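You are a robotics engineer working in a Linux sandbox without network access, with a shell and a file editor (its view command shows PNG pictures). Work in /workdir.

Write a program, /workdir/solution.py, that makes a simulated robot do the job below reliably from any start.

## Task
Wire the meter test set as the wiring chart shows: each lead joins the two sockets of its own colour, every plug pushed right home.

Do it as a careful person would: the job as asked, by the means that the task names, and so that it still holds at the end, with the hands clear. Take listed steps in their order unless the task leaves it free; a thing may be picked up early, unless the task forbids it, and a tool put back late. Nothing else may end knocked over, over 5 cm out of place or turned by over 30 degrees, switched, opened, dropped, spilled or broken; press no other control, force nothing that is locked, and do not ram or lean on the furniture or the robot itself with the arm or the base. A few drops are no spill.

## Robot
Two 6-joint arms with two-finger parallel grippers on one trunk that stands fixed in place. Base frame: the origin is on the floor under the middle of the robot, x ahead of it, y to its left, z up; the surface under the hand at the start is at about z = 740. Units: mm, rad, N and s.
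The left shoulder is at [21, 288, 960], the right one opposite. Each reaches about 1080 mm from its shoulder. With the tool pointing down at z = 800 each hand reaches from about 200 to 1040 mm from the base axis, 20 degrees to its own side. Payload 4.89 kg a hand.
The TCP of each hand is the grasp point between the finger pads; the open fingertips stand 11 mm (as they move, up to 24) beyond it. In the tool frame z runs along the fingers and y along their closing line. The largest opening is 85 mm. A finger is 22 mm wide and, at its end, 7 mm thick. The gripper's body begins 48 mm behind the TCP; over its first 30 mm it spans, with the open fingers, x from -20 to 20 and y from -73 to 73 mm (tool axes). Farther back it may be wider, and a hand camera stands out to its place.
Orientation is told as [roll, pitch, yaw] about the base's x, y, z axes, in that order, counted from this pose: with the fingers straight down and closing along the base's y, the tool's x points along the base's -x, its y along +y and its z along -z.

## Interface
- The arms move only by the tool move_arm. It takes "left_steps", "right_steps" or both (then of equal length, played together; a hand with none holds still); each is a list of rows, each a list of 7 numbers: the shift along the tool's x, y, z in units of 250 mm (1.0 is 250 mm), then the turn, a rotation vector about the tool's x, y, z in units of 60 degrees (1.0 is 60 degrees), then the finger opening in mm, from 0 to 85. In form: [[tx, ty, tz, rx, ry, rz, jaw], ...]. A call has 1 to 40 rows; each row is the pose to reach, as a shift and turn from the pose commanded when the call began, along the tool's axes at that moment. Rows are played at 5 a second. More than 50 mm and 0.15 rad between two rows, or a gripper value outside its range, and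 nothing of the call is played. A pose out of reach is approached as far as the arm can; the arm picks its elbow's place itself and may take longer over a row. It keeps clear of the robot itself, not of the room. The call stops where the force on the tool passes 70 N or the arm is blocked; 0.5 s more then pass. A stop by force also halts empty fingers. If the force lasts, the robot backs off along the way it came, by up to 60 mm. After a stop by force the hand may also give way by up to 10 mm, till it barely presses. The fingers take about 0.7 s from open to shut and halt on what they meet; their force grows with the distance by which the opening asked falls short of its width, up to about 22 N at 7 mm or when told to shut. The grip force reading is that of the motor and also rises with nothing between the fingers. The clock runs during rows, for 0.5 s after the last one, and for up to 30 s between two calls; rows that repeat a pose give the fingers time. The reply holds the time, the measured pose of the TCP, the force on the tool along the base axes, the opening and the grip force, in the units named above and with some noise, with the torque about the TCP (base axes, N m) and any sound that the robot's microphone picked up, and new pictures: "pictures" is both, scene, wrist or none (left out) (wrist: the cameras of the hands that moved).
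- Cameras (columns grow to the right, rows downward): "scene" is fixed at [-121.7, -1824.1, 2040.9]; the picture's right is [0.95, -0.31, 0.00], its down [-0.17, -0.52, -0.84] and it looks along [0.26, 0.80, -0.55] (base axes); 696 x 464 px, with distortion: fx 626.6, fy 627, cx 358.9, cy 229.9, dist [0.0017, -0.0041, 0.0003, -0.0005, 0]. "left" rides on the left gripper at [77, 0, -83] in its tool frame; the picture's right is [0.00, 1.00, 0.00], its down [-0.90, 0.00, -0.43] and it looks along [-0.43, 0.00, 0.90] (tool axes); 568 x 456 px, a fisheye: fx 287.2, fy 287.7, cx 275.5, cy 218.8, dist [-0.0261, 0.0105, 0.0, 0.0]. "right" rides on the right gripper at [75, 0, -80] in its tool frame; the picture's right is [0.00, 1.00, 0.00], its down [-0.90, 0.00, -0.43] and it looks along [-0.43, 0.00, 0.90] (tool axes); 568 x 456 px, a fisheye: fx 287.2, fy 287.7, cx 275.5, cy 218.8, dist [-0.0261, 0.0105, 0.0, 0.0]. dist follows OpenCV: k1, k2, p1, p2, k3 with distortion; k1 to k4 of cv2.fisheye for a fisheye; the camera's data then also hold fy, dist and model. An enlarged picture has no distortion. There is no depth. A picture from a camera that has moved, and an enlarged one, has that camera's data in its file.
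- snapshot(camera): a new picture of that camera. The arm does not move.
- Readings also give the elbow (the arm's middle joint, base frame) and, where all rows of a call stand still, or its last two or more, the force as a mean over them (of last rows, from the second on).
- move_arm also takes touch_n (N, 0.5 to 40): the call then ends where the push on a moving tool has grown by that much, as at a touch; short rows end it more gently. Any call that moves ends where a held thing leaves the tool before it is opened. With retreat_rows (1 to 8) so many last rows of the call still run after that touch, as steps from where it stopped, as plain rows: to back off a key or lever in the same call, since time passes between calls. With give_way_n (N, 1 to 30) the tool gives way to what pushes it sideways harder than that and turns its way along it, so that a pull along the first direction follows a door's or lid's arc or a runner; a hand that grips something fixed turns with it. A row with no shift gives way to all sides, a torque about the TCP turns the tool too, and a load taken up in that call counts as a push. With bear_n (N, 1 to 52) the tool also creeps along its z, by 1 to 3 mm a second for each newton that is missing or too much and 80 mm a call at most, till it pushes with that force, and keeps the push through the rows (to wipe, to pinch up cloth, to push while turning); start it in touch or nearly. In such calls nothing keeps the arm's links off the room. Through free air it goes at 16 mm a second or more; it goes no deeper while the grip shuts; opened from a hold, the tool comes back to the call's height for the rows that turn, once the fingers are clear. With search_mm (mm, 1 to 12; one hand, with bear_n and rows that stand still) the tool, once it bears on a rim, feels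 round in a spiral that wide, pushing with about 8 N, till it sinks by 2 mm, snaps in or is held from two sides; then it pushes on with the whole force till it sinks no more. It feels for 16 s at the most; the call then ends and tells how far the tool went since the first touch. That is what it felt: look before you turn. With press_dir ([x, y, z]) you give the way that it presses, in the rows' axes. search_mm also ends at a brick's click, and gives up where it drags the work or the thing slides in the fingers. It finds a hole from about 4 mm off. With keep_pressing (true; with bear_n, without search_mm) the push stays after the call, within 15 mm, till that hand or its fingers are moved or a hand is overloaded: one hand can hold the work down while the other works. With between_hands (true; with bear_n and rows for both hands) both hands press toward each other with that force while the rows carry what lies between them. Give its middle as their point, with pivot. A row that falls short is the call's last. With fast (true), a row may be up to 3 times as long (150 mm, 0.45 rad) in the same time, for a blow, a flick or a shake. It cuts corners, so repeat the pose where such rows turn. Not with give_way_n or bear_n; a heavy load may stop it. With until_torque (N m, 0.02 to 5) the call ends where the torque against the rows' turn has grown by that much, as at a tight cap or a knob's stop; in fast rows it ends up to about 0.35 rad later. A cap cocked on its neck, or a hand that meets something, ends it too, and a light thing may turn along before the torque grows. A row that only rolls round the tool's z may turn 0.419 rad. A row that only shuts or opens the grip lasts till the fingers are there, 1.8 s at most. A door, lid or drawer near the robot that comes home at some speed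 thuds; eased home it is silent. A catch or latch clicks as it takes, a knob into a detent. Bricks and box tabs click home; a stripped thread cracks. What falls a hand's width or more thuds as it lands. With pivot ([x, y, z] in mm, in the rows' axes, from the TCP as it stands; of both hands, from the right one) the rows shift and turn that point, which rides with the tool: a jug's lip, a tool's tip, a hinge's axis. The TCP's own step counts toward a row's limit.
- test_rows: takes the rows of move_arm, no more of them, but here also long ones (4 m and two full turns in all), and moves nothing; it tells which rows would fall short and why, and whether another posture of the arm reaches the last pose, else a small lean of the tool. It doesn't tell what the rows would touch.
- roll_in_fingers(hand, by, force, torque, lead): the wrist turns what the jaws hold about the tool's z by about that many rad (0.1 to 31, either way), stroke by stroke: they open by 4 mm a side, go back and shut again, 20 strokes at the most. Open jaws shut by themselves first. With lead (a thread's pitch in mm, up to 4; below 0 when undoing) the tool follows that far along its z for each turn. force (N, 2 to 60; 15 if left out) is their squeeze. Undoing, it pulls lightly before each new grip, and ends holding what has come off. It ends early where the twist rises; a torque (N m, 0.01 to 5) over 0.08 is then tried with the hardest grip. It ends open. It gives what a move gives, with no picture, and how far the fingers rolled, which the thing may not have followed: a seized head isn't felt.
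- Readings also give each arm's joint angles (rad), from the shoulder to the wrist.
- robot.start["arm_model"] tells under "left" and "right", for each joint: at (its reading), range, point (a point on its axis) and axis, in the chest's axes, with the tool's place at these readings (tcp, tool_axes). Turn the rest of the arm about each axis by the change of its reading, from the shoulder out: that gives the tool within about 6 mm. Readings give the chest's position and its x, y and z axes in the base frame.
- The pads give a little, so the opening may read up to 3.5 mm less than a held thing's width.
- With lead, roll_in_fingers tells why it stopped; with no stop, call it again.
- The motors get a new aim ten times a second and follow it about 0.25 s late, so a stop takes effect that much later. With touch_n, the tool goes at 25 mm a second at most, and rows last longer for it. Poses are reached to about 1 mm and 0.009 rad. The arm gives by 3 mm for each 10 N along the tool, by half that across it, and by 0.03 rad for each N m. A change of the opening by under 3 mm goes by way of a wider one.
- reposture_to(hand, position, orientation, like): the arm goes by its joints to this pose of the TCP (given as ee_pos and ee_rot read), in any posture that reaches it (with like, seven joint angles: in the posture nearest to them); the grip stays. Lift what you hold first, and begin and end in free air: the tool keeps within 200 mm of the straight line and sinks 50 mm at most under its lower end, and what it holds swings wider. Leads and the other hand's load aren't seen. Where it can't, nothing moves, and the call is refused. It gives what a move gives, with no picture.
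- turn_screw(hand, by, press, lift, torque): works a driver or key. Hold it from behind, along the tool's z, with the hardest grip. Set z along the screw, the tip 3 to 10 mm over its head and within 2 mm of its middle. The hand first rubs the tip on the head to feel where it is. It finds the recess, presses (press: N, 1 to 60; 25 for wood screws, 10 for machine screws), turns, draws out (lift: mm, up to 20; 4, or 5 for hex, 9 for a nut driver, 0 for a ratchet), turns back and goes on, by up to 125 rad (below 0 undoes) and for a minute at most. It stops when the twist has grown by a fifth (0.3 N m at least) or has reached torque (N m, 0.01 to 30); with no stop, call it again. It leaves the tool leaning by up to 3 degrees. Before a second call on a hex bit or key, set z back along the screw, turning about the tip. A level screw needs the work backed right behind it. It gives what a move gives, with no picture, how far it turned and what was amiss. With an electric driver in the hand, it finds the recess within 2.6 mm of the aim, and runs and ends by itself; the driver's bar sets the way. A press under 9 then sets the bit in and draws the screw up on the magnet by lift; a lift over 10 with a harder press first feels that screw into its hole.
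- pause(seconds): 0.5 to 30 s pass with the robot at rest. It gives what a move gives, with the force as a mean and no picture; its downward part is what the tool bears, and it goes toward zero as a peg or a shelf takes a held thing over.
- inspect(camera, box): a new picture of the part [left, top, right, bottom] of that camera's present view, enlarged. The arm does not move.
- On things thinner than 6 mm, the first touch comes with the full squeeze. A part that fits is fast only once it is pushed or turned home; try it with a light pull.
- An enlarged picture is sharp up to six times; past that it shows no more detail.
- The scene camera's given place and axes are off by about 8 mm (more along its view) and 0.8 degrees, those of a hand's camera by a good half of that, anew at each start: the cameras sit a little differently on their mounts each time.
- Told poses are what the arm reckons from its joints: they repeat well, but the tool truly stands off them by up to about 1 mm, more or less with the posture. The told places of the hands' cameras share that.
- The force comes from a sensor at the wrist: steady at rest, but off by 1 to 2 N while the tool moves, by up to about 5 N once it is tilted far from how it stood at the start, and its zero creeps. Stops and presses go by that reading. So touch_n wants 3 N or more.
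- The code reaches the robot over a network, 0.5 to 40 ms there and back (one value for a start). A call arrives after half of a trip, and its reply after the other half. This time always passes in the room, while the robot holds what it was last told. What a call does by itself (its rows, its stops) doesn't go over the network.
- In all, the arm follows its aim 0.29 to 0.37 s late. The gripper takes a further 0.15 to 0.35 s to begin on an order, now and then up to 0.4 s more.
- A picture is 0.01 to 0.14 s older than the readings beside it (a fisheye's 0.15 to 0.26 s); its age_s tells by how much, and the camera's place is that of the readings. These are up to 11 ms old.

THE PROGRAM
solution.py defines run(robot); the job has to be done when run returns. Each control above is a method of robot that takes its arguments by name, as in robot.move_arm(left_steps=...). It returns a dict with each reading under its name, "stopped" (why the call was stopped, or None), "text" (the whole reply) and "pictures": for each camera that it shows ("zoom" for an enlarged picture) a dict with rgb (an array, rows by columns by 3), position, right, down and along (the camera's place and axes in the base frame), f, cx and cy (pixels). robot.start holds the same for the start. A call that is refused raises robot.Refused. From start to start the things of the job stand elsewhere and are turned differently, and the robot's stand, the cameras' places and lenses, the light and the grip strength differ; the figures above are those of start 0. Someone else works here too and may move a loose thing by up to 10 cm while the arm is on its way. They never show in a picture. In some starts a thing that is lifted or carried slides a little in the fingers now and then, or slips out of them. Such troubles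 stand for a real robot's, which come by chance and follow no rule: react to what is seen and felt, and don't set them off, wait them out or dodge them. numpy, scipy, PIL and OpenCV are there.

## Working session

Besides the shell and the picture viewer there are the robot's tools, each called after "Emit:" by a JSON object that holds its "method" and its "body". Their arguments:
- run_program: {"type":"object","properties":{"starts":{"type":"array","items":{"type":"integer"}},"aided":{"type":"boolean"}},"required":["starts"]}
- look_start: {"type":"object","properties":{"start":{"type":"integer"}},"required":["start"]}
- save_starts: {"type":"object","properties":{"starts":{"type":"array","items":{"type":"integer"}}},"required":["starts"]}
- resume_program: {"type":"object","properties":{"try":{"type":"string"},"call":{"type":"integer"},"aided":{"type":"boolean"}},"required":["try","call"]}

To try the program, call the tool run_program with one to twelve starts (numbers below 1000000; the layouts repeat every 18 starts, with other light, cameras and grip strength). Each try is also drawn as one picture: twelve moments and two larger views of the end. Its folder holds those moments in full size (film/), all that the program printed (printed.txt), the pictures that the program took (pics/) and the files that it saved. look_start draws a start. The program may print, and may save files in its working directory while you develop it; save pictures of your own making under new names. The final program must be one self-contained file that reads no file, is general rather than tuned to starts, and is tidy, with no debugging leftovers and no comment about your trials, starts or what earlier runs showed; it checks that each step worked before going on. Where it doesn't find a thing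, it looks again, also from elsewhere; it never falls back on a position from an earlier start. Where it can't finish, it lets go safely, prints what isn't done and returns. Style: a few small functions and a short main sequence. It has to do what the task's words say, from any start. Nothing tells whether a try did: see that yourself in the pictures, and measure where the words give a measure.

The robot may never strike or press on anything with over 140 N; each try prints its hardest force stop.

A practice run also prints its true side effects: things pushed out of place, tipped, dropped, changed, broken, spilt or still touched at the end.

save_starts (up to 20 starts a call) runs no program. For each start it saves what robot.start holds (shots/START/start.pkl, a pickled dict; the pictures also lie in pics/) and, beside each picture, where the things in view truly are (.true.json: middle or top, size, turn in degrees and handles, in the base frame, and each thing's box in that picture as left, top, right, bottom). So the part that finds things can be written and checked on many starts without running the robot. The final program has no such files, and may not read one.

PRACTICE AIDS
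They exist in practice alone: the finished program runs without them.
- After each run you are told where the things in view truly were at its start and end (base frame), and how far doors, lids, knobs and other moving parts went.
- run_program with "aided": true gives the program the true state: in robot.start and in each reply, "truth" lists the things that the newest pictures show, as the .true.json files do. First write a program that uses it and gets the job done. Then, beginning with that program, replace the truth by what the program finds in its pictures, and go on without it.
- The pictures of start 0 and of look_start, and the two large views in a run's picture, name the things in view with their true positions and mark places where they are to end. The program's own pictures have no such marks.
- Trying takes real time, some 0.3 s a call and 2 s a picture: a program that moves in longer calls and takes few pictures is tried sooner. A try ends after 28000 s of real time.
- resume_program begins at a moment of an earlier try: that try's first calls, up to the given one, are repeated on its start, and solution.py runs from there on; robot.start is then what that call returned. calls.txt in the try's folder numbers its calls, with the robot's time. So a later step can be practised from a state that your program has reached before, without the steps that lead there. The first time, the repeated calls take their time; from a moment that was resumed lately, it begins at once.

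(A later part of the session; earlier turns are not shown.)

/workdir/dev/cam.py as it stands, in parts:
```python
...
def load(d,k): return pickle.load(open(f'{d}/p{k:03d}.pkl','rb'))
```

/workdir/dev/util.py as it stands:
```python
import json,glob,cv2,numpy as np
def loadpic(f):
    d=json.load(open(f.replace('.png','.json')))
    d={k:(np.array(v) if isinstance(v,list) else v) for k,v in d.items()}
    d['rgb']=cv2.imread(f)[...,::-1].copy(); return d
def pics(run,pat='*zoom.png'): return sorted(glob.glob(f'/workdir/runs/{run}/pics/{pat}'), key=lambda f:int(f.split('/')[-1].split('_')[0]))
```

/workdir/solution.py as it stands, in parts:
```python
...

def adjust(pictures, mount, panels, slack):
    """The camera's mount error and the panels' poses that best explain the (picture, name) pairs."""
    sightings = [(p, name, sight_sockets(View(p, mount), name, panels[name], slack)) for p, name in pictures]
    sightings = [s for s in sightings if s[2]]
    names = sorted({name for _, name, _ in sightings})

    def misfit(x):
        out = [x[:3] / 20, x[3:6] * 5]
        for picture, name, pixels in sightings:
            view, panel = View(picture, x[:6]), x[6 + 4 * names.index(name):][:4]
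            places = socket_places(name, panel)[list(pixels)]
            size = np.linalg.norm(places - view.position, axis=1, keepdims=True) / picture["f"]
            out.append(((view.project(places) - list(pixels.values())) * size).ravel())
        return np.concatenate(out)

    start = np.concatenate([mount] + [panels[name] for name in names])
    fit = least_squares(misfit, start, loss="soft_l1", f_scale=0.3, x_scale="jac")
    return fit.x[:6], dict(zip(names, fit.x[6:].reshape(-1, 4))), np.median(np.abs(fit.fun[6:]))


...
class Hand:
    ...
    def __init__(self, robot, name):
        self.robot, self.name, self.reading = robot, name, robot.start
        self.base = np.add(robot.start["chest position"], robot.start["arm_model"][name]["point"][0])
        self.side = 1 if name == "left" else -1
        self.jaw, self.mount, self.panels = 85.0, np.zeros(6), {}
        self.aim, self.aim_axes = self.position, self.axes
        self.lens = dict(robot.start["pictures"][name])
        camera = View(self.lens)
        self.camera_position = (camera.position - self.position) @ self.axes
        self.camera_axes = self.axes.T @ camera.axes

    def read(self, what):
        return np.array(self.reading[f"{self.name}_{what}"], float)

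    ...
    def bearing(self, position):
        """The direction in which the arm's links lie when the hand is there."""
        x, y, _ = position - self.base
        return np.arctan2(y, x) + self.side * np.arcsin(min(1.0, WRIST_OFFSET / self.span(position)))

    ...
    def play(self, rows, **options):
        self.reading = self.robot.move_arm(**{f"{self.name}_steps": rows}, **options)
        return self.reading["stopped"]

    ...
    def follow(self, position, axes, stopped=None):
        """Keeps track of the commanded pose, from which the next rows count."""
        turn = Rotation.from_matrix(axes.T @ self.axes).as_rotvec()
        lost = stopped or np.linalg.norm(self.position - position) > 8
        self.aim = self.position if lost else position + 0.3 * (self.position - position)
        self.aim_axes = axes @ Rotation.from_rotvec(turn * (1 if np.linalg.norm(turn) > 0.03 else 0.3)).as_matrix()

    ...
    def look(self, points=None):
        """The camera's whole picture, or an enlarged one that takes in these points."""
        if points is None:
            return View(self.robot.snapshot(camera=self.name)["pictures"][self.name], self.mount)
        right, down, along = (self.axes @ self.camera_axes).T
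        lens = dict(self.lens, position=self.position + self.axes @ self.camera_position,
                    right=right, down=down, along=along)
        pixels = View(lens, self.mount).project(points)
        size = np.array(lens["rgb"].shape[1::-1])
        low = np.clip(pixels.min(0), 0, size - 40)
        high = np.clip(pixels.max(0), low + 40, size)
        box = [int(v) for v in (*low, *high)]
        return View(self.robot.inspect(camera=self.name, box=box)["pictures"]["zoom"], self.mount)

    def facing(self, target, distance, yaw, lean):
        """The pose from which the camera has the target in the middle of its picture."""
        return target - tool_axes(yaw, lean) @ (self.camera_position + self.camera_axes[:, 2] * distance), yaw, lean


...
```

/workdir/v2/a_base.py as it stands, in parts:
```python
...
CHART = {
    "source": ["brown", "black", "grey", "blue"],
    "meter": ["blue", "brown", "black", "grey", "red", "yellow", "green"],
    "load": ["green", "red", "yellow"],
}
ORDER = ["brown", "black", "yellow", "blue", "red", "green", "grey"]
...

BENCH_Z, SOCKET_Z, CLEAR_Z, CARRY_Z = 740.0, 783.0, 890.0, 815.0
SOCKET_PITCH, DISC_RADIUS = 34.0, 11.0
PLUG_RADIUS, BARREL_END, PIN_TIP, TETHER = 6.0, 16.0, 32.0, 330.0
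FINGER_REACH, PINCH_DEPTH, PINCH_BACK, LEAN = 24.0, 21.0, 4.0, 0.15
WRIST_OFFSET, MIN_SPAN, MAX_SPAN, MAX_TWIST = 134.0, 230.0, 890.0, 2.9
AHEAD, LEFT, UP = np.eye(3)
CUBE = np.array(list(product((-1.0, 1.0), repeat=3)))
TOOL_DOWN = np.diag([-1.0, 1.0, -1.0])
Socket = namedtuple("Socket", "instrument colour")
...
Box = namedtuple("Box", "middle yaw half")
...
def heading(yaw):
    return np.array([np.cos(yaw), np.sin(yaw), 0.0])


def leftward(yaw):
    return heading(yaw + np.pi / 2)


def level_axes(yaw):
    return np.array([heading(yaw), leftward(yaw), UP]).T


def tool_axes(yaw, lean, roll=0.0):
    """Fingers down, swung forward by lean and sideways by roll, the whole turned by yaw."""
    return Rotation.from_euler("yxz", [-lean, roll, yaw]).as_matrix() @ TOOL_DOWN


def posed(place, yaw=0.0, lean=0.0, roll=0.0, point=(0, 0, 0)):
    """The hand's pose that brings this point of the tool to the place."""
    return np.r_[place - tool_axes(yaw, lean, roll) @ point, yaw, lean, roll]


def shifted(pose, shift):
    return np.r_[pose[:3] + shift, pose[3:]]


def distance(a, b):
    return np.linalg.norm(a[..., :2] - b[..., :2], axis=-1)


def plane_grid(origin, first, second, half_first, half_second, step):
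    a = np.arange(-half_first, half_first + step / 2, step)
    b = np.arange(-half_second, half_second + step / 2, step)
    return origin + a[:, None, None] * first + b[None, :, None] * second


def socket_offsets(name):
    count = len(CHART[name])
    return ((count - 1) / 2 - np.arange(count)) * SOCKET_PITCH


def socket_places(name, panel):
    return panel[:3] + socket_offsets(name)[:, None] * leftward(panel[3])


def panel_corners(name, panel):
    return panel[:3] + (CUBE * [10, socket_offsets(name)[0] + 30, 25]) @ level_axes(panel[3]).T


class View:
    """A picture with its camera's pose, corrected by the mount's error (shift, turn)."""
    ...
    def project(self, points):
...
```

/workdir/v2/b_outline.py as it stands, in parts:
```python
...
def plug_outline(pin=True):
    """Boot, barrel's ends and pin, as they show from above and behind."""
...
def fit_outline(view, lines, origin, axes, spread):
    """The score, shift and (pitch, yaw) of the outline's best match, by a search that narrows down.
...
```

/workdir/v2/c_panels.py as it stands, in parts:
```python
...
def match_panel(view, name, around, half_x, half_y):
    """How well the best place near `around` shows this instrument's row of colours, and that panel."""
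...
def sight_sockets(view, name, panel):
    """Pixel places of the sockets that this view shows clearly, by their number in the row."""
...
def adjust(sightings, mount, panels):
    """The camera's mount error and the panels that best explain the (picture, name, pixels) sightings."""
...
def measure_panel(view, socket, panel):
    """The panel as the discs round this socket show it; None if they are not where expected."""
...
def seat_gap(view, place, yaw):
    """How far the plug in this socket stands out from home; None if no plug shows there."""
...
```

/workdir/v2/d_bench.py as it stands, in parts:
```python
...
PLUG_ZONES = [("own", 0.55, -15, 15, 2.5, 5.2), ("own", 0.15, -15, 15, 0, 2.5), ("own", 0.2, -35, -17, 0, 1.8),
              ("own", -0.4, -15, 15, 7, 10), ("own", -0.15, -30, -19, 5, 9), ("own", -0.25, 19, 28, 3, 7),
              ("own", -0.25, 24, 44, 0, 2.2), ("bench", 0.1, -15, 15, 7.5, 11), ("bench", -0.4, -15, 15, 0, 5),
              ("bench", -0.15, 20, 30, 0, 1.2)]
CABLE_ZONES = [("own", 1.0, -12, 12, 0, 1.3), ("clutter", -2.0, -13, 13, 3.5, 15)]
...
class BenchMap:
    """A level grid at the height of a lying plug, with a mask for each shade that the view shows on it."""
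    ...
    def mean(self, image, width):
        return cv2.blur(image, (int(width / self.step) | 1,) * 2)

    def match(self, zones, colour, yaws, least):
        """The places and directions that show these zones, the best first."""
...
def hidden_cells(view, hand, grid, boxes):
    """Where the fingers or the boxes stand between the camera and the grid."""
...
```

View /workdir/v/m.png

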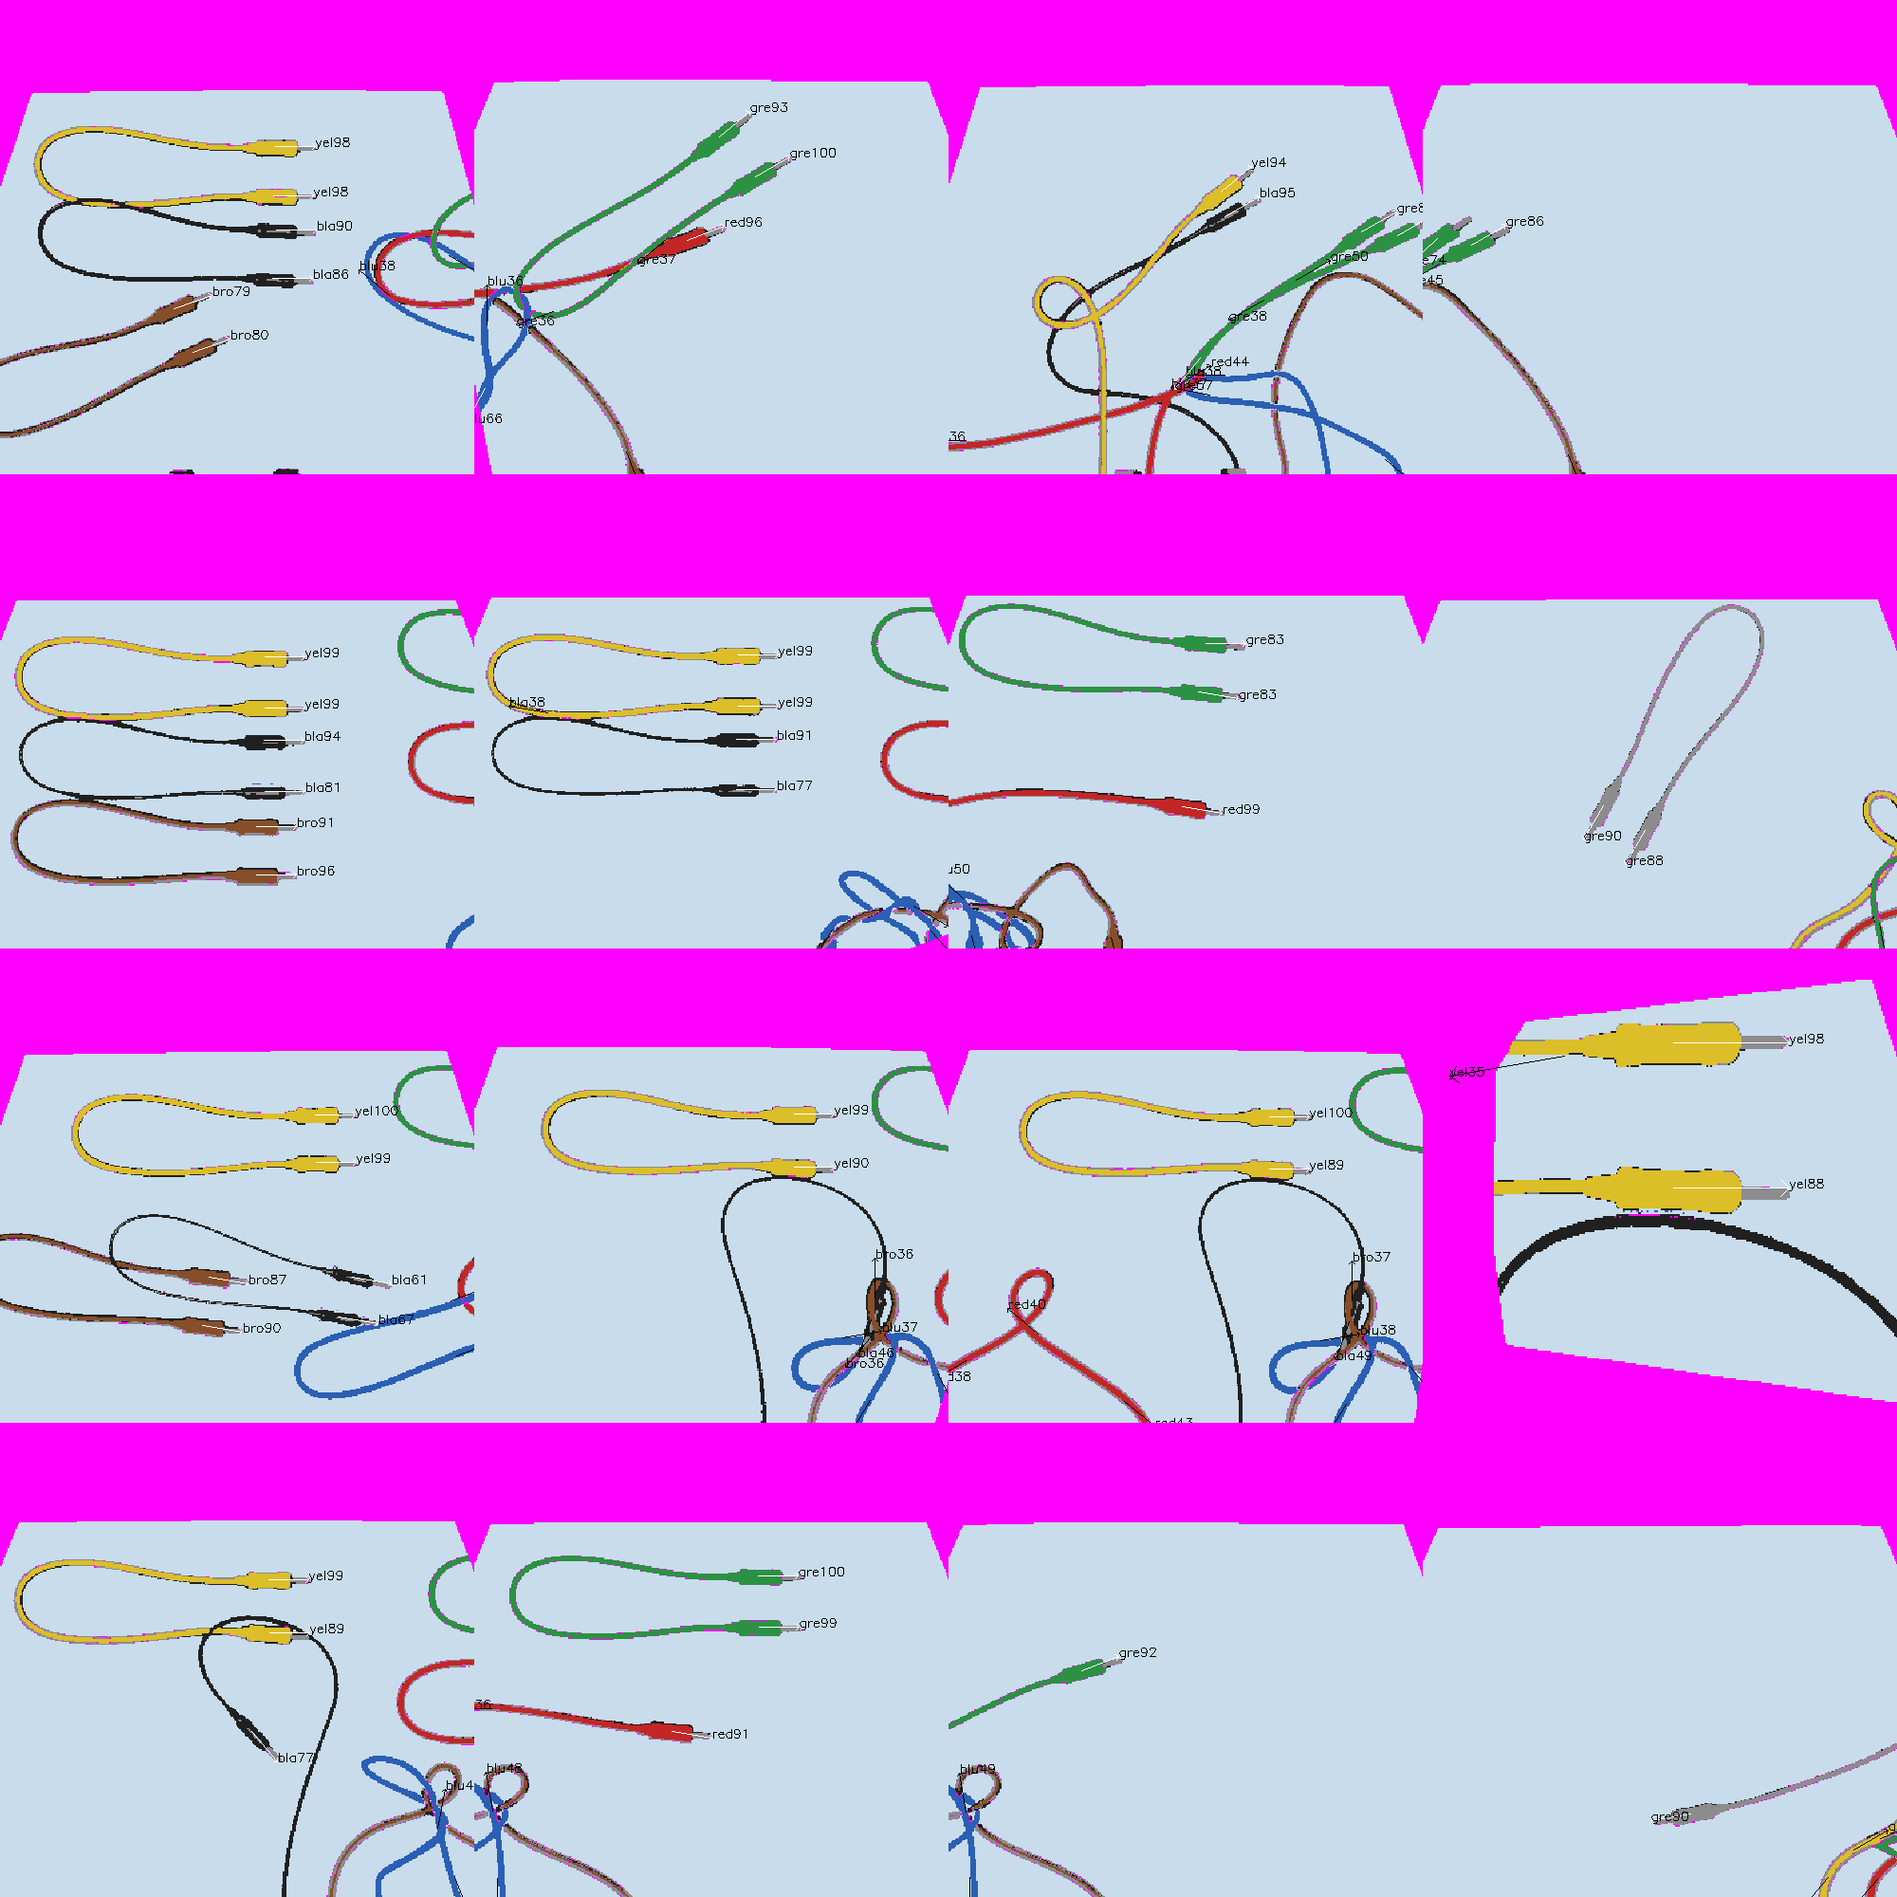

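```bash
cd /workdir/v2 && cat > e_hand.py <<'EOF'
# ---- The hands

def hand_shape(opening):
    """Points on the gripper and its camera, in the tool frame."""
    depths = np.arange(-110, FINGER_REACH + 1, 2.0)
    wide = np.interp(depths, [-110, -65, -45, -27, -13, 0, 24], [45, 66, 56, 35, 20, 13, 7])
    wide += np.interp(depths, [-65, -27], [0, opening / 2])
    thick = np.interp(depths, [-90, -75, -20, -12], [38, 20, 20, 11])
    rim = np.array([(x, y) for x in np.linspace(-1, 1, 5) for y in np.linspace(-1, 1, 9)])
    gripper = [np.c_[rim * [x, y], np.full(len(rim), z)] for x, y, z in zip(thick, wide, depths)]
    camera = np.array(list(product(range(45, 106, 10), range(-25, 26, 10), range(-115, -54, 10))))
    return np.concatenate([*gripper, camera])


def clearance(pose, opening, boxes):
    """About how far the hand stays from the nearest of the boxes; below zero where it cuts into one."""
    points = pose[:3] + hand_shape(opening) @ tool_axes(*pose[3:]).T
    return min((np.abs((points - box.middle) @ level_axes(box.yaw)) - box.half).max(1).min() for box in boxes)


class Hand:
    """One arm with its gripper and camera, and the panels as that camera places them."""

    def __init__(self, robot, name):
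        self.robot, self.name, self.reading = robot, name, robot.start
        self.side = 1 if name == "left" else -1
        self.base = np.add(robot.start["chest position"], robot.start["arm_model"][name]["point"][0])
        self.jaw, self.mount, self.panels = 20.0, np.zeros(6), {}
        self.aim, self.aim_axes = self.position, self.axes
        self.pinch = np.array([0.0, 0.0, PINCH_DEPTH])
        self.lens = dict(robot.start["pictures"][name])
        camera = View(self.lens)
        self.camera_position = (camera.position - self.position) @ self.axes
        self.camera_axes = self.axes.T @ camera.axes

    def read(self, what):
        return np.array(self.reading[f"{self.name}_{what}"], float)

    @property
    def position(self):
        return self.read("ee_pos")

    @property
    def axes(self):
        return Rotation.from_euler("xyz", self.read("ee_rot")).as_matrix() @ TOOL_DOWN

    @property
    def pose(self):
        back, roll, yaw = Rotation.from_matrix(self.aim_axes @ TOOL_DOWN).as_euler("yxz")
        return self.unwound(np.r_[self.aim, yaw, -back, roll])

    def span(self, place):
        return distance(place, self.base)

    def bearing(self, place):
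        """The direction in which the arm's links lie when the hand is there."""
        x, y = place[:2] - self.base[:2]
        return np.arctan2(y, x) + self.side * np.arcsin(min(1.0, WRIST_OFFSET / self.span(place)))

    def twist(self, pose):
        """How far the last joint is turned from its middle."""
        return (pose[3] - self.bearing(pose) + np.pi) % (2 * np.pi) - np.pi

    def unwound(self, pose):
        return np.r_[pose[:3], self.bearing(pose) + self.twist(pose), pose[4:]]

    def reaches(self, pose):
        return MIN_SPAN < self.span(pose) < MAX_SPAN and abs(self.twist(pose)) < MAX_TWIST

    def row(self, pose):
        turn = Rotation.from_matrix(self.aim_axes.T @ tool_axes(*pose[3:])).as_rotvec()
        return [*((pose[:3] - self.aim) @ self.aim_axes / 250).tolist(), *(turn * 3 / np.pi).tolist(), self.jaw]

    def play(self, rows, **options):
        self.reading = self.robot.move_arm(**{f"{self.name}_steps": rows}, **options)
        note_call(self)  #D

    def follow(self, position, axes):
        """Keeps track of the commanded pose, from which the next rows count."""
        turn = Rotation.from_matrix(axes.T @ self.axes).as_rotvec()
        self.aim = position + 0.3 * (self.position - position)
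        self.aim_axes = axes @ Rotation.from_rotvec(turn * (1 if np.linalg.norm(turn) > 0.03 else 0.3)).as_matrix()

    def move(self, *path, step=45.0, hold=0, **options):
        """Follows the poses and then holds still for some rows; tells whether the hand got there."""
        poses = [self.pose]
        for goal in map(self.unwound, path):
            change = goal - poses[-1]
            count = int(max(np.linalg.norm(change[:3]) / step, np.linalg.norm(change[3:]) / 0.13)) + 1
            poses += list(np.linspace(poses[-1], goal, count + 1)[1:])
        poses += poses[-1:] * hold
        for first in range(1, len(poses), 40):
            part = poses[first:first + 40]
            self.play([self.row(pose) for pose in part], **options)
            arrived = not self.reading["stopped"] and np.linalg.norm(self.position - part[-1][:3]) < 8
            self.follow(part[-1][:3] if arrived else self.position, tool_axes(*part[-1][3:]))
            if not arrived:
                log("short", self.name, self.position - part[-1][:3]) if not self.reading["stopped"] else 0  #D
                return False
        return True

    def travel(self, *path, hold=0):
        """Moves the empty hand, first drawing it back along its fingers and up over the instruments."""
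        here = self.pose
        if here[2] < CLEAR_Z - 25:
            back = shifted(here, self.axes[:, 2] * -25)
            path = (back, np.r_[back[:2], CLEAR_Z - 15, back[3:]], *path)
        return self.move(*path, hold=hold)

    def park(self):
        self.travel(posed(self.base + [320, self.side * 80, 140]))

    def grip(self, opening):
        self.jaw = float(opening)
        self.play([[0.0] * 6 + [self.jaw]])
        self.follow(self.position, self.aim_axes)

    def lower(self, pose):
        """Sinks straight down on to what is under the fingers at about that pose, and eases off."""
        if self.move(shifted(pose, UP * 14), step=5, touch_n=6):
            self.move(shifted(pose, UP * -3), step=3, touch_n=3)
        self.move(shifted(self.pose, UP * 0.7))

    def push(self, way, force, **search):
        """Pushes the held plug that way with that force; tells whether it was heard to snap in."""
        self.play([[0.0] * 6 + [self.jaw]] * 5, bear_n=force, press_dir=(way @ self.aim_axes).tolist(), **search)
        self.follow(self.position, self.aim_axes)
        return "snap" in self.reading["text"]

    def facing(self, target, reach, yaw, lean):
        """The pose from which the camera has the target in the middle of its picture."""
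        return posed(target, yaw, lean, point=self.camera_position + self.camera_axes[:, 2] * reach)

    def look(self, points=None):
        """The camera's whole picture, or an enlarged one that takes in these points."""
        if points is None:
            return View(self.robot.snapshot(camera=self.name)["pictures"][self.name], self.mount)
        right, down, along = (self.axes @ self.camera_axes).T
        lens = dict(self.lens, position=self.position + self.axes @ self.camera_position,
                    right=right, down=down, along=along)
        pixels = View(lens, self.mount).project(points)
        size = np.array(lens["rgb"].shape[1::-1])
        low = np.clip(pixels.min(0), 0, size - 40)
        high = np.clip(pixels.max(0), low + 40, size)
        box = [int(v) for v in (*low, *high)]
        return View(self.robot.inspect(camera=self.name, box=box)["pictures"]["zoom"], self.mount)

    def see_plug(self):
        """Where the pin's tip is in the tool frame and the lean that levels the plug; None if none is well held."""
        if not 9 < self.read("opening") < 17:
            log("no plug, jaw", self.read("opening"))  #D
            return None
        to_tool = tool_axes(0, LEAN).T
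        middle, axes = self.position + self.axes @ (self.pinch + to_tool[:, 0] * PINCH_BACK), self.axes @ to_tool
        view = self.look(middle + (CUBE * [41, 8, 4]) @ axes.T)
        score, shift, (pitch, yaw) = fit_outline(view, plug_outline(), middle, axes, [3.5, 0.8, 2.5, 0.09, 0.01])
        log("held %.2f" % score, shift, "p%.0f jaw %.1f" % (np.degrees(pitch), self.read("opening")), self.read("force"))  #D
        if score < 0.45 or abs(pitch) > 0.25 or abs(shift[0]) > 11:
            return None
        along = Rotation.from_euler("yz", [pitch, yaw]).apply(AHEAD)
        tip = self.pinch + to_tool @ (AHEAD * PINCH_BACK + shift + along * PIN_TIP)
        self.pinch[1] += shift[1]
        return Held(tip, LEAN + pitch)


EOF
sed -i 's/^Box = namedtuple.*/&\nHeld = namedtuple("Held", "tip lean")/' a_base.py
cat > f_job.py <<'EOF'
# ---- The job

class Job:
    """Both hands, of which one works while the other is parked, and what is known of the sockets."""

    def __init__(self, robot):
        self.hands = [Hand(robot, "left"), Hand(robot, "right")]
        self.hand = self.hands[1]
        self.gaps = {}
        self.snapped = set()
        self.bench = None
        self.last_y = None

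    def use(self, hand):
        if hand is not self.hand:
            self.hand.park()
        self.hand = hand
        return hand

    def hands_for(self, *places):
        """The hands in the order in which they suit work at these places."""
        return sorted(self.hands, key=lambda hand: max(map(hand.span, places)) - 120 * (hand is self.hand))

    def locate(self, socket):
        """The socket's place and the yaw of the way into it."""
        panel = self.hand.panels[socket.instrument]
        return socket_places(socket.instrument, panel)[CHART[socket.instrument].index(socket.colour)], panel[3]

    def front(self):
        return min(socket_places(name, panel)[:, 0].min() for name, panel in self.hand.panels.items())

    def instruments(self, but=None):
        return [Box(p[:3] + heading(p[3]) * 60 + UP * 8, p[3], np.array([60, socket_offsets(name)[0] + 22, 52]))
                for name, p in self.hand.panels.items() if name != but]

    def obstacles(self):
        plugs = [Box(place - heading(yaw) * 22, yaw, np.array([22, 7, 7])) for place, yaw in map(self.locate, self.gaps)]
        return self.instruments() + plugs

    def is_home(self, socket):
        return self.gaps.get(socket, np.inf) < (1.0 if socket in self.snapped else 0.2)

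    # Finding the instruments

    def find_panels(self):
        """The panels' rough poses, looked for from several places if need be."""
        hand, found = self.use(self.hands[0]), {}
        for x, y in ((470, 100), (470, -60), (580, 220), (380, 100), (580, -20)):
            hand.travel(posed(np.array([x, y, 1000.0]), 0, 0.6), hold=1)
            view = hand.look()
            for name, offset in (("meter", 0), ("source", 235), ("load", -215)):
                if "meter" in found:
                    around = found["meter"][:3] + leftward(found["meter"][3]) * offset
                    score, panel = match_panel(view, name, around, 150, 150)
                else:
                    score, panel = match_panel(view, name, np.array([x + 250, y - 60, SOCKET_Z]), 220, 240)
                log(name, "%.2f" % score, end=" ")  #D
                if score > 0.78:
                    found.setdefault(name, panel)
            if len(found) == len(CHART):
                return found
        return None

    def calibrate(self, hand, panels):
        """Views the panels from several sides, to learn their poses and how the camera really sits."""
        near, middle, far = list(CHART)[::hand.side]
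        sightings = []
        for name, reach, turn, lean in ((near, 200, -0.6, 0.55), (near, 260, 0, 0.05), (near, 200, 0.6, 0.55),
                                        (middle, 280, 0.4, 0.6), (middle, 230, 0, 0.1), (middle, 200, -0.5, 0.5),
                                        (far, 330, 0, 0.5)):
            self.use(hand).travel(hand.facing(panels[name][:3], reach, panels[name][3] + turn, lean), hold=2)
            view = hand.look(panel_corners(name, panels[name]))
            if pixels := sight_sockets(view, name, panels[name]):
                sightings.append((view.picture, name, pixels))
        if len(sightings) < 5:
            return False
        hand.mount, hand.panels, misfit = adjust(sightings, hand.mount, panels)
        log(hand.name, [len(s[2]) for s in sightings], hand.mount[:3], "%.2f" % misfit, *hand.panels.values())  #D
        return misfit < 0.4

    def find_instruments(self):
        for _ in range(3):
            panels = self.find_panels()
            if panels and all(self.calibrate(hand, panels) for hand in self.hands):
                return
        raise NotDone("the instruments' panels can't be made out")

    def check_panel(self, socket):
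        """Looks at the panel round the socket and takes over its pose; returns the view, or None if it has gone."""
        hand, (place, yaw) = self.hand, self.locate(socket)
        view = hand.look(place + (CUBE * [26, 80, 10] - AHEAD * 22) @ level_axes(yaw).T)
        panel = measure_panel(view, socket, hand.panels[socket.instrument])
        log("panel %.2f" % LOG[-1], None if panel is None else (panel - hand.panels[socket.instrument])[[0, 1, 3]] * [1, 1, 57], end=" ")  #D
        if panel is None:
            return None
        hand.panels[socket.instrument] = panel
        return view

    # Finding the plugs

    def map_bench(self, middle, half_x, half_y, step):
        grid = plane_grid(np.r_[middle[:2], BENCH_Z + PLUG_RADIUS], AHEAD, LEFT, half_x, half_y, step)
        view = self.hand.look(grid[[0, -1, len(grid) // 2, len(grid) // 2], [grid.shape[1] // 2] * 2 + [0, -1]])
        return BenchMap(view, grid, hidden_cells(view, self.hand, grid, self.obstacles()))

    def survey(self, colour, failures):
        """Looks over the bench, part by part, till a loose plug of this colour shows; the best first."""
        x, y = self.hand.panels["meter"][:2] - [170, 0]
        first = y if self.last_y is None else self.last_y
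        others = [y + offset + 50 * np.sin(2 * failures) for offset in (0, 330, -350)]
        best = (-1, None, [])
        for part in [first] + sorted((y for y in others if abs(y - first) > 90), key=lambda y: abs(y - first)):
            middle = np.array([x, part, 1060.0])
            hand = self.use(self.hand if self.hand.span(middle) < 760 else self.hands_for(middle)[0])
            hand.travel(posed(middle + AHEAD * 30), hold=1)
            bench = self.map_bench(middle, 185, 210, 1.0)
            plugs = bench.match(PLUG_ZONES, colour, np.radians(np.arange(0, 360, 10)), 0.45)
            merit = plugs[0].score if plugs else min(0.4, bench.masks[colour].mean())
            log("S", hand.name[0], int(part), [("%.2f" % p.score, *map(int, p.place[:2]), int(np.degrees(p.yaw))) for p in plugs[:3]], end=" ")  #D
            if merit > best[0]:
                best = (merit, bench, plugs)
            if merit > 0.72:
                break
        _, self.bench, plugs = best
        self.last_y = self.bench.grid[0, :, 1].mean()
        return [plug for plug in plugs[:2] if plug.score > plugs[0].score - 0.2]

    def look_closely(self, find, zones, colour):
        """Hovers over a find; returns the same thing more exactly (or None) and the map that shows it."""
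        self.hand.travel(posed(np.r_[(find.place + heading(find.yaw) * 50)[:2], CLEAR_Z], find.yaw), hold=2)
        bench = self.map_bench(find.place, 62, 62, 0.5)
        finds = bench.match(zones, colour, find.yaw + np.radians(np.arange(-20, 21, 2.5)), 0.45)
        return max(finds, key=lambda f: f.score - distance(f.place, find.place) / 80, default=None), bench

    # Moving things on the bench

    def pinch_pose(self, hand, place, yaw):
        return posed(np.r_[place[:2], BENCH_Z + PLUG_RADIUS - 1], yaw, LEAN, point=hand.pinch)

    def can_pinch(self, hand, place, yaw):
        pose = self.pinch_pose(hand, place, yaw)
        return hand.reaches(pose) and clearance(pose, 20, self.obstacles()) > 3

    def pinch(self, place, yaw, opening):
        hand = self.hand
        pose, hand.jaw = self.pinch_pose(hand, place, yaw), float(opening)
        if not hand.move(np.r_[pose[:2], CLEAR_Z - 15, pose[3:]], shifted(pose, UP * 24)):
            return False
        hand.lower(pose)
        log("down %.1f open %.0f" % (hand.position[2] - pose[2], opening), end=" ")  #D
        hand.grip(0)
        return True

    def set_down(self, socket, height):
        """Takes what the hand holds to a bare spot before the socket, and lets go of it there."""
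        hand, grid = self.hand, self.bench.grid
        here, goal = hand.pose, self.locate(socket)[0] - AHEAD * 230
        cost = distance(grid, goal) + 2500 * self.bench.mean(self.bench.masks["clutter"], 75)
        cost += 10 * np.maximum(grid[..., 0] - (self.front() - 180), 0) + 10 * np.maximum(80 - distance(grid, here), 0)
        cost += 10 * np.maximum(hand.span(grid) - (MAX_SPAN - 20), 0)
        for other in self.gaps:
            if other.colour == socket.colour:
                cost += 10 * np.maximum(distance(grid, self.locate(other)[0]) - TETHER, 0)
        pose = self.pinch_pose(hand, grid[np.unravel_index(cost.argmin(), cost.shape)], here[3])
        if not hand.reaches(pose):
            pose[3] -= np.sign(hand.twist(pose)) * 0.5
        log("set down", pose[:2], end=" ")  #D
        level = max(here[2], pose[2] + height)
        hand.move(np.r_[here[:2], level, here[3:]], np.r_[pose[:2], level, pose[3:]], step=5, touch_n=7)
        below = self.pinch_pose(hand, hand.position + hand.axes @ hand.pinch, hand.pose[3])
        if clearance(below, 20, self.obstacles()) > 0:
            hand.move(shifted(below, UP * 5), step=5, touch_n=5)
        hand.grip(20)

    def drag_clear(self, socket, plug):
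        """Pinches the lead's cable where it lies free, near the plug if that shows, and draws it into the open."""
        spots = self.bench.match(CABLE_ZONES, socket.colour, np.radians(np.arange(0, 180, 10)), 0.6)
        fixed = [self.locate(other)[0] for other in self.gaps if other.colour == socket.colour]
        if plug:
            spots.sort(key=lambda spot: distance(spot.place, plug.place - heading(plug.yaw) * 55) - 60 * spot.score)
        elif fixed:
            spots.sort(key=lambda spot: -distance(spot.place, fixed[0]))
        for spot in spots:
            for hand, yaw in product(self.hands_for(spot.place), (spot.yaw, spot.yaw - np.pi)):
                if self.can_pinch(hand, spot.place, yaw):
                    self.use(hand)
                    found, _ = self.look_closely(spot._replace(yaw=yaw), CABLE_ZONES, socket.colour)
                    log("DRAG", hand.name[0], spot.place[:2], found and ("%.2f" % found.score, found.place[:2]), end=" ")  #D
                    if found and self.can_pinch(hand, found.place, found.yaw) and self.pinch(found.place, found.yaw, 12):
                        self.set_down(socket, 25)
                        return True
                    return False
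        log("no cable spot", len(spots))  #D
        return False

    def pick(self, plug, socket, insist):
        """Takes the plug up by its barrel. One that is hemmed in is drawn clear instead, unless told to insist."""
        hand = self.hand
        found, bench = self.look_closely(plug, PLUG_ZONES, socket.colour)
        log("| H", hand.name[0], found and ("%.2f" % found.score, found.place[:2] - plug.place[:2], int(np.degrees(found.yaw - plug.yaw))), end=" ")  #D
        if found is None or not self.can_pinch(hand, found.place, found.yaw):
            return None
        places = [found.place - heading(found.yaw) * (PINCH_BACK + more) for more in (0, 4, -4)]
        place = max(places, key=lambda place: min(bench.room(place, found.yaw).min(), 16.5))
        room = bench.room(place, found.yaw)
        log("room", room, end=" ")  #D
        if room.min() < 15 and not insist and self.drag_clear(socket, found):
            return None
        left, right = np.clip(room - 8, 7.5, 10.5)
        if self.hand is not hand or not self.pinch(place + leftward(found.yaw) * (left - right) / 2, found.yaw, left + right):
            return None
        hand.move(np.r_[hand.pose[:2], CARRY_Z, hand.pose[3:]], step=20, hold=1)
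        return self.check_hold(socket)

    def check_hold(self, socket):
        held = self.hand.see_plug()
        if held is None:
            self.give_back(socket)
        return held

    def give_back(self, socket):
        """Empties the hand, laying whatever it holds on the bench."""
        if self.hand.read("opening") > 1.5:
            self.set_down(socket, 50)
        else:
            self.hand.grip(20)

    # Plugging in

    def plug_pose(self, socket, held, depth):
        """The pose that has the held pin this deep in the socket, rolled away from a neighbouring instrument."""
        (place, yaw), others = self.locate(socket), self.instruments(but=socket.instrument)
        roll = max((0, 0.15, -0.15, 0.3, -0.3, 0.45, -0.45), key=lambda roll: min(6, clearance(
            posed(place + heading(yaw) * (PIN_TIP - BARREL_END), yaw, held.lean, roll, held.tip), 20, others)))
        return posed(place + heading(yaw) * depth, yaw, held.lean, roll, held.tip)

    def square_hold(self, hand):
        return Held(hand.pinch + tool_axes(0, LEAN)[0] * (PINCH_BACK + PIN_TIP), LEAN)

    def carry(self, socket, held):
        """Brings the plug before its socket, a little too high, so that the camera sees the panel past the fingers."""
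        hand, (place, yaw) = self.hand, self.locate(socket)
        here = hand.pose
        before = posed(place - heading(yaw) * 20 + UP * 58, yaw, LEAN + 0.1, point=held.tip)
        away = np.r_[min(here[0], self.front() - 70), here[1:]]
        return hand.move(away, shifted(before, -heading(yaw) * 55 - UP * 18), before, step=30, hold=2)

    def insert(self, socket):
        """Sets the pin into the socket, feeling for the hole, and pushes; tells whether it went in."""
        hand, held = self.hand, self.square_hold(self.hand)
        way = heading(self.locate(socket)[1])
        for search in (3, 5, 7):
            if not hand.move(self.plug_pose(socket, held, -12), step=5, hold=2, touch_n=12):
                log("BLOCKED", hand.read("force"))  #D
            if (held := hand.see_plug()) is None:
                return False
            mouth = self.plug_pose(socket, held, -1)
            if not hand.move(self.plug_pose(socket, held, -6), mouth, step=5, touch_n=12):
                log("BLOCKED2", hand.read("force"))  #D
                continue
            snapped = hand.push(way, 12, search_mm=search)
            log("search", (hand.position - mouth[:3]) @ level_axes(self.locate(socket)[1]), snapped, "roll %.2f" % mouth[5], end=" ")  #D
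            if snapped or (hand.position - mouth[:3]) @ way > 6:
                self.seat(socket, 15, snapped)
                return True
        return False

    def seat(self, socket, force, snapped=False):
        """Pushes the plug that is in the socket as far as it goes, lets go, and looks at it."""
        if self.hand.push(heading(self.locate(socket)[1]), force) or snapped:
            self.snapped.add(socket)
        self.hand.grip(20)
        self.inspect(socket)

    def inspect(self, socket):
        """Looks whether there is a plug in the socket and how far it stands out."""
        for _ in range(2):
            place, yaw = self.locate(socket)
            over = posed(place - heading(yaw) * 25 + UP * 90, yaw, LEAN)
            self.use(self.hand if self.hand.reaches(over) else self.hands_for(place)[0]).travel(over, hold=2)
            if view := self.check_panel(socket):
                break
            self.find_instruments()
        else:
            raise NotDone(f"the {socket.instrument}'s panel can't be made out")
        self.gaps[socket] = seat_gap(view, *self.locate(socket))
        log("gap %.2f" % LOG[-1], self.gaps[socket] and round(self.gaps[socket], 1), "snap" * (socket in self.snapped))  #D
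        if self.gaps[socket] is None:
            del self.gaps[socket]
            self.snapped.discard(socket)

    def press_home(self, socket):
        """Takes a fresh grip on a plug that stands out of its socket and pushes again, harder each time."""
        for force in (15, 18, 22):
            if socket not in self.gaps or self.is_home(socket):
                return
            log("PRESS", force, end=" ")  #D
            hand = self.hand
            pose = self.plug_pose(socket, self.square_hold(hand), PIN_TIP - BARREL_END - self.gaps[socket])
            hand.move(shifted(pose, tool_axes(*pose[3:])[:, 2] * -28))
            hand.move(pose, step=5, touch_n=6)
            hand.grip(0)
            self.seat(socket, force)

    # One lead

    def choose(self, plugs, sockets):
        """A plug, a socket for it and a hand that reaches both; free plugs near the panels come first."""
        def rank(plug):
            return self.bench.room(plug.place - heading(plug.yaw) * PINCH_BACK, plug.yaw).min() < 15, -plug.place[0]

        for plug in sorted(plugs, key=rank):
            for socket in sorted(sockets, key=lambda socket: distance(self.locate(socket)[0], plug.place)):
                place, yaw = self.locate(socket)
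                for hand in self.hands_for(plug.place, place):
                    if self.can_pinch(hand, plug.place, plug.yaw) and hand.reaches(posed(place, yaw)):
                        return plug, socket, hand
        return None

    def plug_in(self, sockets, failures):
        """One attempt at getting a plug into one of these sockets; returns the socket if it is filled."""
        plugs = self.survey(sockets[0].colour, failures)
        choice = self.choose(plugs, sockets)
        if choice is None or failures % 3 == 2:
            self.drag_clear(sockets[0], plugs[0] if plugs else None)
            return None
        plug, socket, hand = choice
        self.use(hand)
        if (held := self.pick(plug, socket, insist=failures % 3 == 1)) is None:
            return None
        place, _ = self.locate(socket)
        self.last_y = np.clip(plug.place[1], place[1] - 250, place[1] + 250)
        log("  ->", socket.instrument, end=" ")  #D
        in_place = self.carry(socket, held) and self.check_panel(socket)
        if not in_place or not self.insert(socket):
            self.give_back(socket)
        if not in_place:
            self.inspect(socket)
        self.press_home(socket)
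        return socket if socket in self.gaps else None

    def wire(self, colour):
        failures = 0
        while failures < 9 and (sockets := [s for s in SOCKETS if s.colour == colour and s not in self.gaps]):
            log("\n" + colour.upper(), failures, "t%d" % self.hand.reading["time_s"], "c%d" % CALLS[0], end=" ")  #D
            failures = 0 if self.plug_in(sockets, failures) else failures + 1

    def check_all(self):
        """Looks at every socket, pushes loose plugs home, and tells whether all are."""
        for socket in SOCKETS:
            self.inspect(socket)
            self.press_home(socket)
        return all(map(self.is_home, SOCKETS))


def run(robot):
    job = Job(robot)
    try:
        job.find_instruments()
        for _ in range(3):
            for colour in ORDER:
                job.wire(colour)
            if job.check_all():
                break
    except (NotDone, robot.Refused) as reason:
        print("Stopped:", reason)
    job.hand.park()
    for socket in SOCKETS:
        if not job.is_home(socket):
            print(f"Not done: the {socket.colour} plug is not home in the {socket.instrument}.")
EOF
python3 - <<'EOF'
s=open('a_base.py').read()
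s=s.replace('''Held = namedtuple("Held", "tip lean")
''','''Held = namedtuple("Held", "tip lean")
SOCKETS = [Socket(name, colour) for name, colours in CHART.items() for colour in colours]


class NotDone(Exception):
    """The job can't go on."""
''').replace("CARRY_Z = 740.0, 783.0, 890.0, 815.0","CARRY_Z = 740.0, 783.0, 890.0, 835.0").replace("TETHER = 6.0, 16.0, 32.0, 330.0","TETHER = 6.0, 16.0, 32.0, 290.0").replace("24.0, 21.0, 4.0, 0.15","24.0, 21.5, 4.0, 0.15")
open('a_base.py','w').write(s)
EOF
cat > dbg.py <<'EOF'
import time, pickle, io, traceback
np.set_printoptions(precision=1, suppress=True, linewidth=200)
LOG, CALLS, OUT, EVENTS = [], [0], open("log.txt", "w"), []
def log(*a, end="\n"):
    print(*a, end=end, file=OUT, flush=True)
def note_call(h):
    t = h.reading["text"]; s = h.reading["stopped"]
    if "heard" in t and "heard: snap\n" not in t + "\n": log("[heard%s]" % t.split("heard")[1].split("\n")[0][:40], end=" ")
    if s and not any(k in s for k in ("it sank", "touch", "grown")): log("[%s]" % s[:110], end=" ")
_run = run
def run(robot):
    pics = robot.start.setdefault("pictures", {})
    for n in ("left", "right"):
        if n not in pics: pics[n] = robot.snapshot(camera=n)["pictures"][n]
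    class Counted:
        start, Refused = robot.start, robot.Refused
        def __getattr__(self, name):
            def call(**k):
                CALLS[0] += 1
                return getattr(robot, name)(**k)
            return call
    wire = Job.plug_in
    def plug_in(self, sockets, failures):
        pickle.dump(dict(hand=self.hands.index(self.hand), gaps={tuple(k): v for k, v in self.gaps.items()}, snapped=[tuple(k) for k in self.snapped], last_y=self.last_y,
                         hands=[dict(mount=h.mount, panels=h.panels, pinch=h.pinch) for h in self.hands]), open("state%d.pkl" % CALLS[0], "wb"))
        r = wire(self, sockets, failures)
        if r is None: EVENTS.append(sockets[0].colour)
        return r
    Job.plug_in = plug_in
    try: _run(Counted())
    except Exception: log(traceback.format_exc()); print(traceback.format_exc()[-600:])
    print("retries:", " ".join(EVENTS))
EOF
cat > build.sh <<'EOF'
#!/bin/bash
cd /workdir/v2
if [ "$1" = final ]; then cat a_base.py b_outline.py c_panels.py d_bench.py e_hand.py f_job.py | grep -v '#D$' > ../solution.py
else cat a_base.py b_outline.py c_panels.py d_bench.py e_hand.py f_job.py dbg.py > ../solution.py; fi
python3 -m py_compile ../solution.py && wc -l ../solution.py
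EOF
chmod +x build.sh && ./build.sh && cat > t_cal.py <<'EOF'
import sys,pickle,time,re; sys.path.insert(0,'/workdir/dev')
from util import *
exec(''.join(open(f'/workdir/v2/{n}.py').read() for n in ('a_base','b_outline','c_panels')))
np.set_printoptions(precision=2,suppress=True,linewidth=200)
for run in sys.argv[1:]:
    cal=pickle.load(open(f'/workdir/runs/{run}/cal.pkl','rb')); fs=pics(run)
    for hand,o,names in (('left',0,['source','meter','load']),('right',7,['load','meter','source'])):
        P={k:v+[8,-6,2,0.03] for k,v in cal[hand]['panels'].items()}; S=[]; t=time.time()
        for f,n in zip(fs[o:o+7],[0,0,0,1,1,1,2]):
            v=View(loadpic(f)); px=sight_sockets(v,names[n],P[names[n]])
            if px: S.append((v.picture,names[n],px))
        m,p,e=adjust(S,np.zeros(6),P)
        print([len(s[2]) for s in S],round(e,2),m[:3]-cal[hand]['mount'][:3],[p[k]-cal[hand]['panels'][k] for k in p],round(time.time()-t,1))
EOF
python3 t_cal.py 008_start14 008_start5 008_start0
```

```text
918 ../solution.py
[4, 4, 4, 7, 7, 7, 3] 0.11 [-0.27 -0.53 -0.15] [array([-0.21,  0.27, -0.04,  0.  ]), array([-0.1 ,  0.26, -0.07,  0.  ]), array([-0.25,  0.45,  0.25,  0.  ])] 3.5
[3, 3, 3, 7, 7, 7, 4] 0.09 [0.38 0.14 0.26] [array([ 0.13,  0.04, -0.07, -0.  ]), array([ 0.49, -0.23, -0.08, -0.  ]), array([ 0.26, -0.1 , -0.44,  0.  ])] 3.2
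[4, 4, 4, 7, 7, 7, 3] 0.11 [ 0.95 -0.02  1.08] [array([ 0.33,  0.74, -0.55, -0.  ]), array([-0.47,  0.43,  0.17, -0.01]), array([ 0.82,  0.51, -0.97, -0.01])] 3.4
[3, 3, 3, 7, 7, 7, 4] 0.09 [ 0.39  0.23 -0.  ] [array([ 0.06, -0.08,  0.09, -0.  ]), array([-0.06, -0.21,  0.2 , -0.  ]), array([ 0.04,  0.07,  0.17, -0.  ])] 3.2
[4, 4, 4, 7, 7, 7, 3] 0.12 [0.48 0.31 0.5 ] [array([ 0.23,  0.3 , -0.1 ,  0.  ]), array([-0.14,  0.41,  0.28,  0.  ]), array([ 1.39,  0.24, -0.98,  0.  ])] 3.4
[3, 3, 2, 7, 2, 6, 4] 0.21 [5.48 0.16 5.02] [array([ 2.61,  0.29, -1.76, -0.02]), array([ 3.41, -1.02, -2.64, -0.02]), array([ 0.13,  0.55, -1.01, -0.01])] 3.2
```

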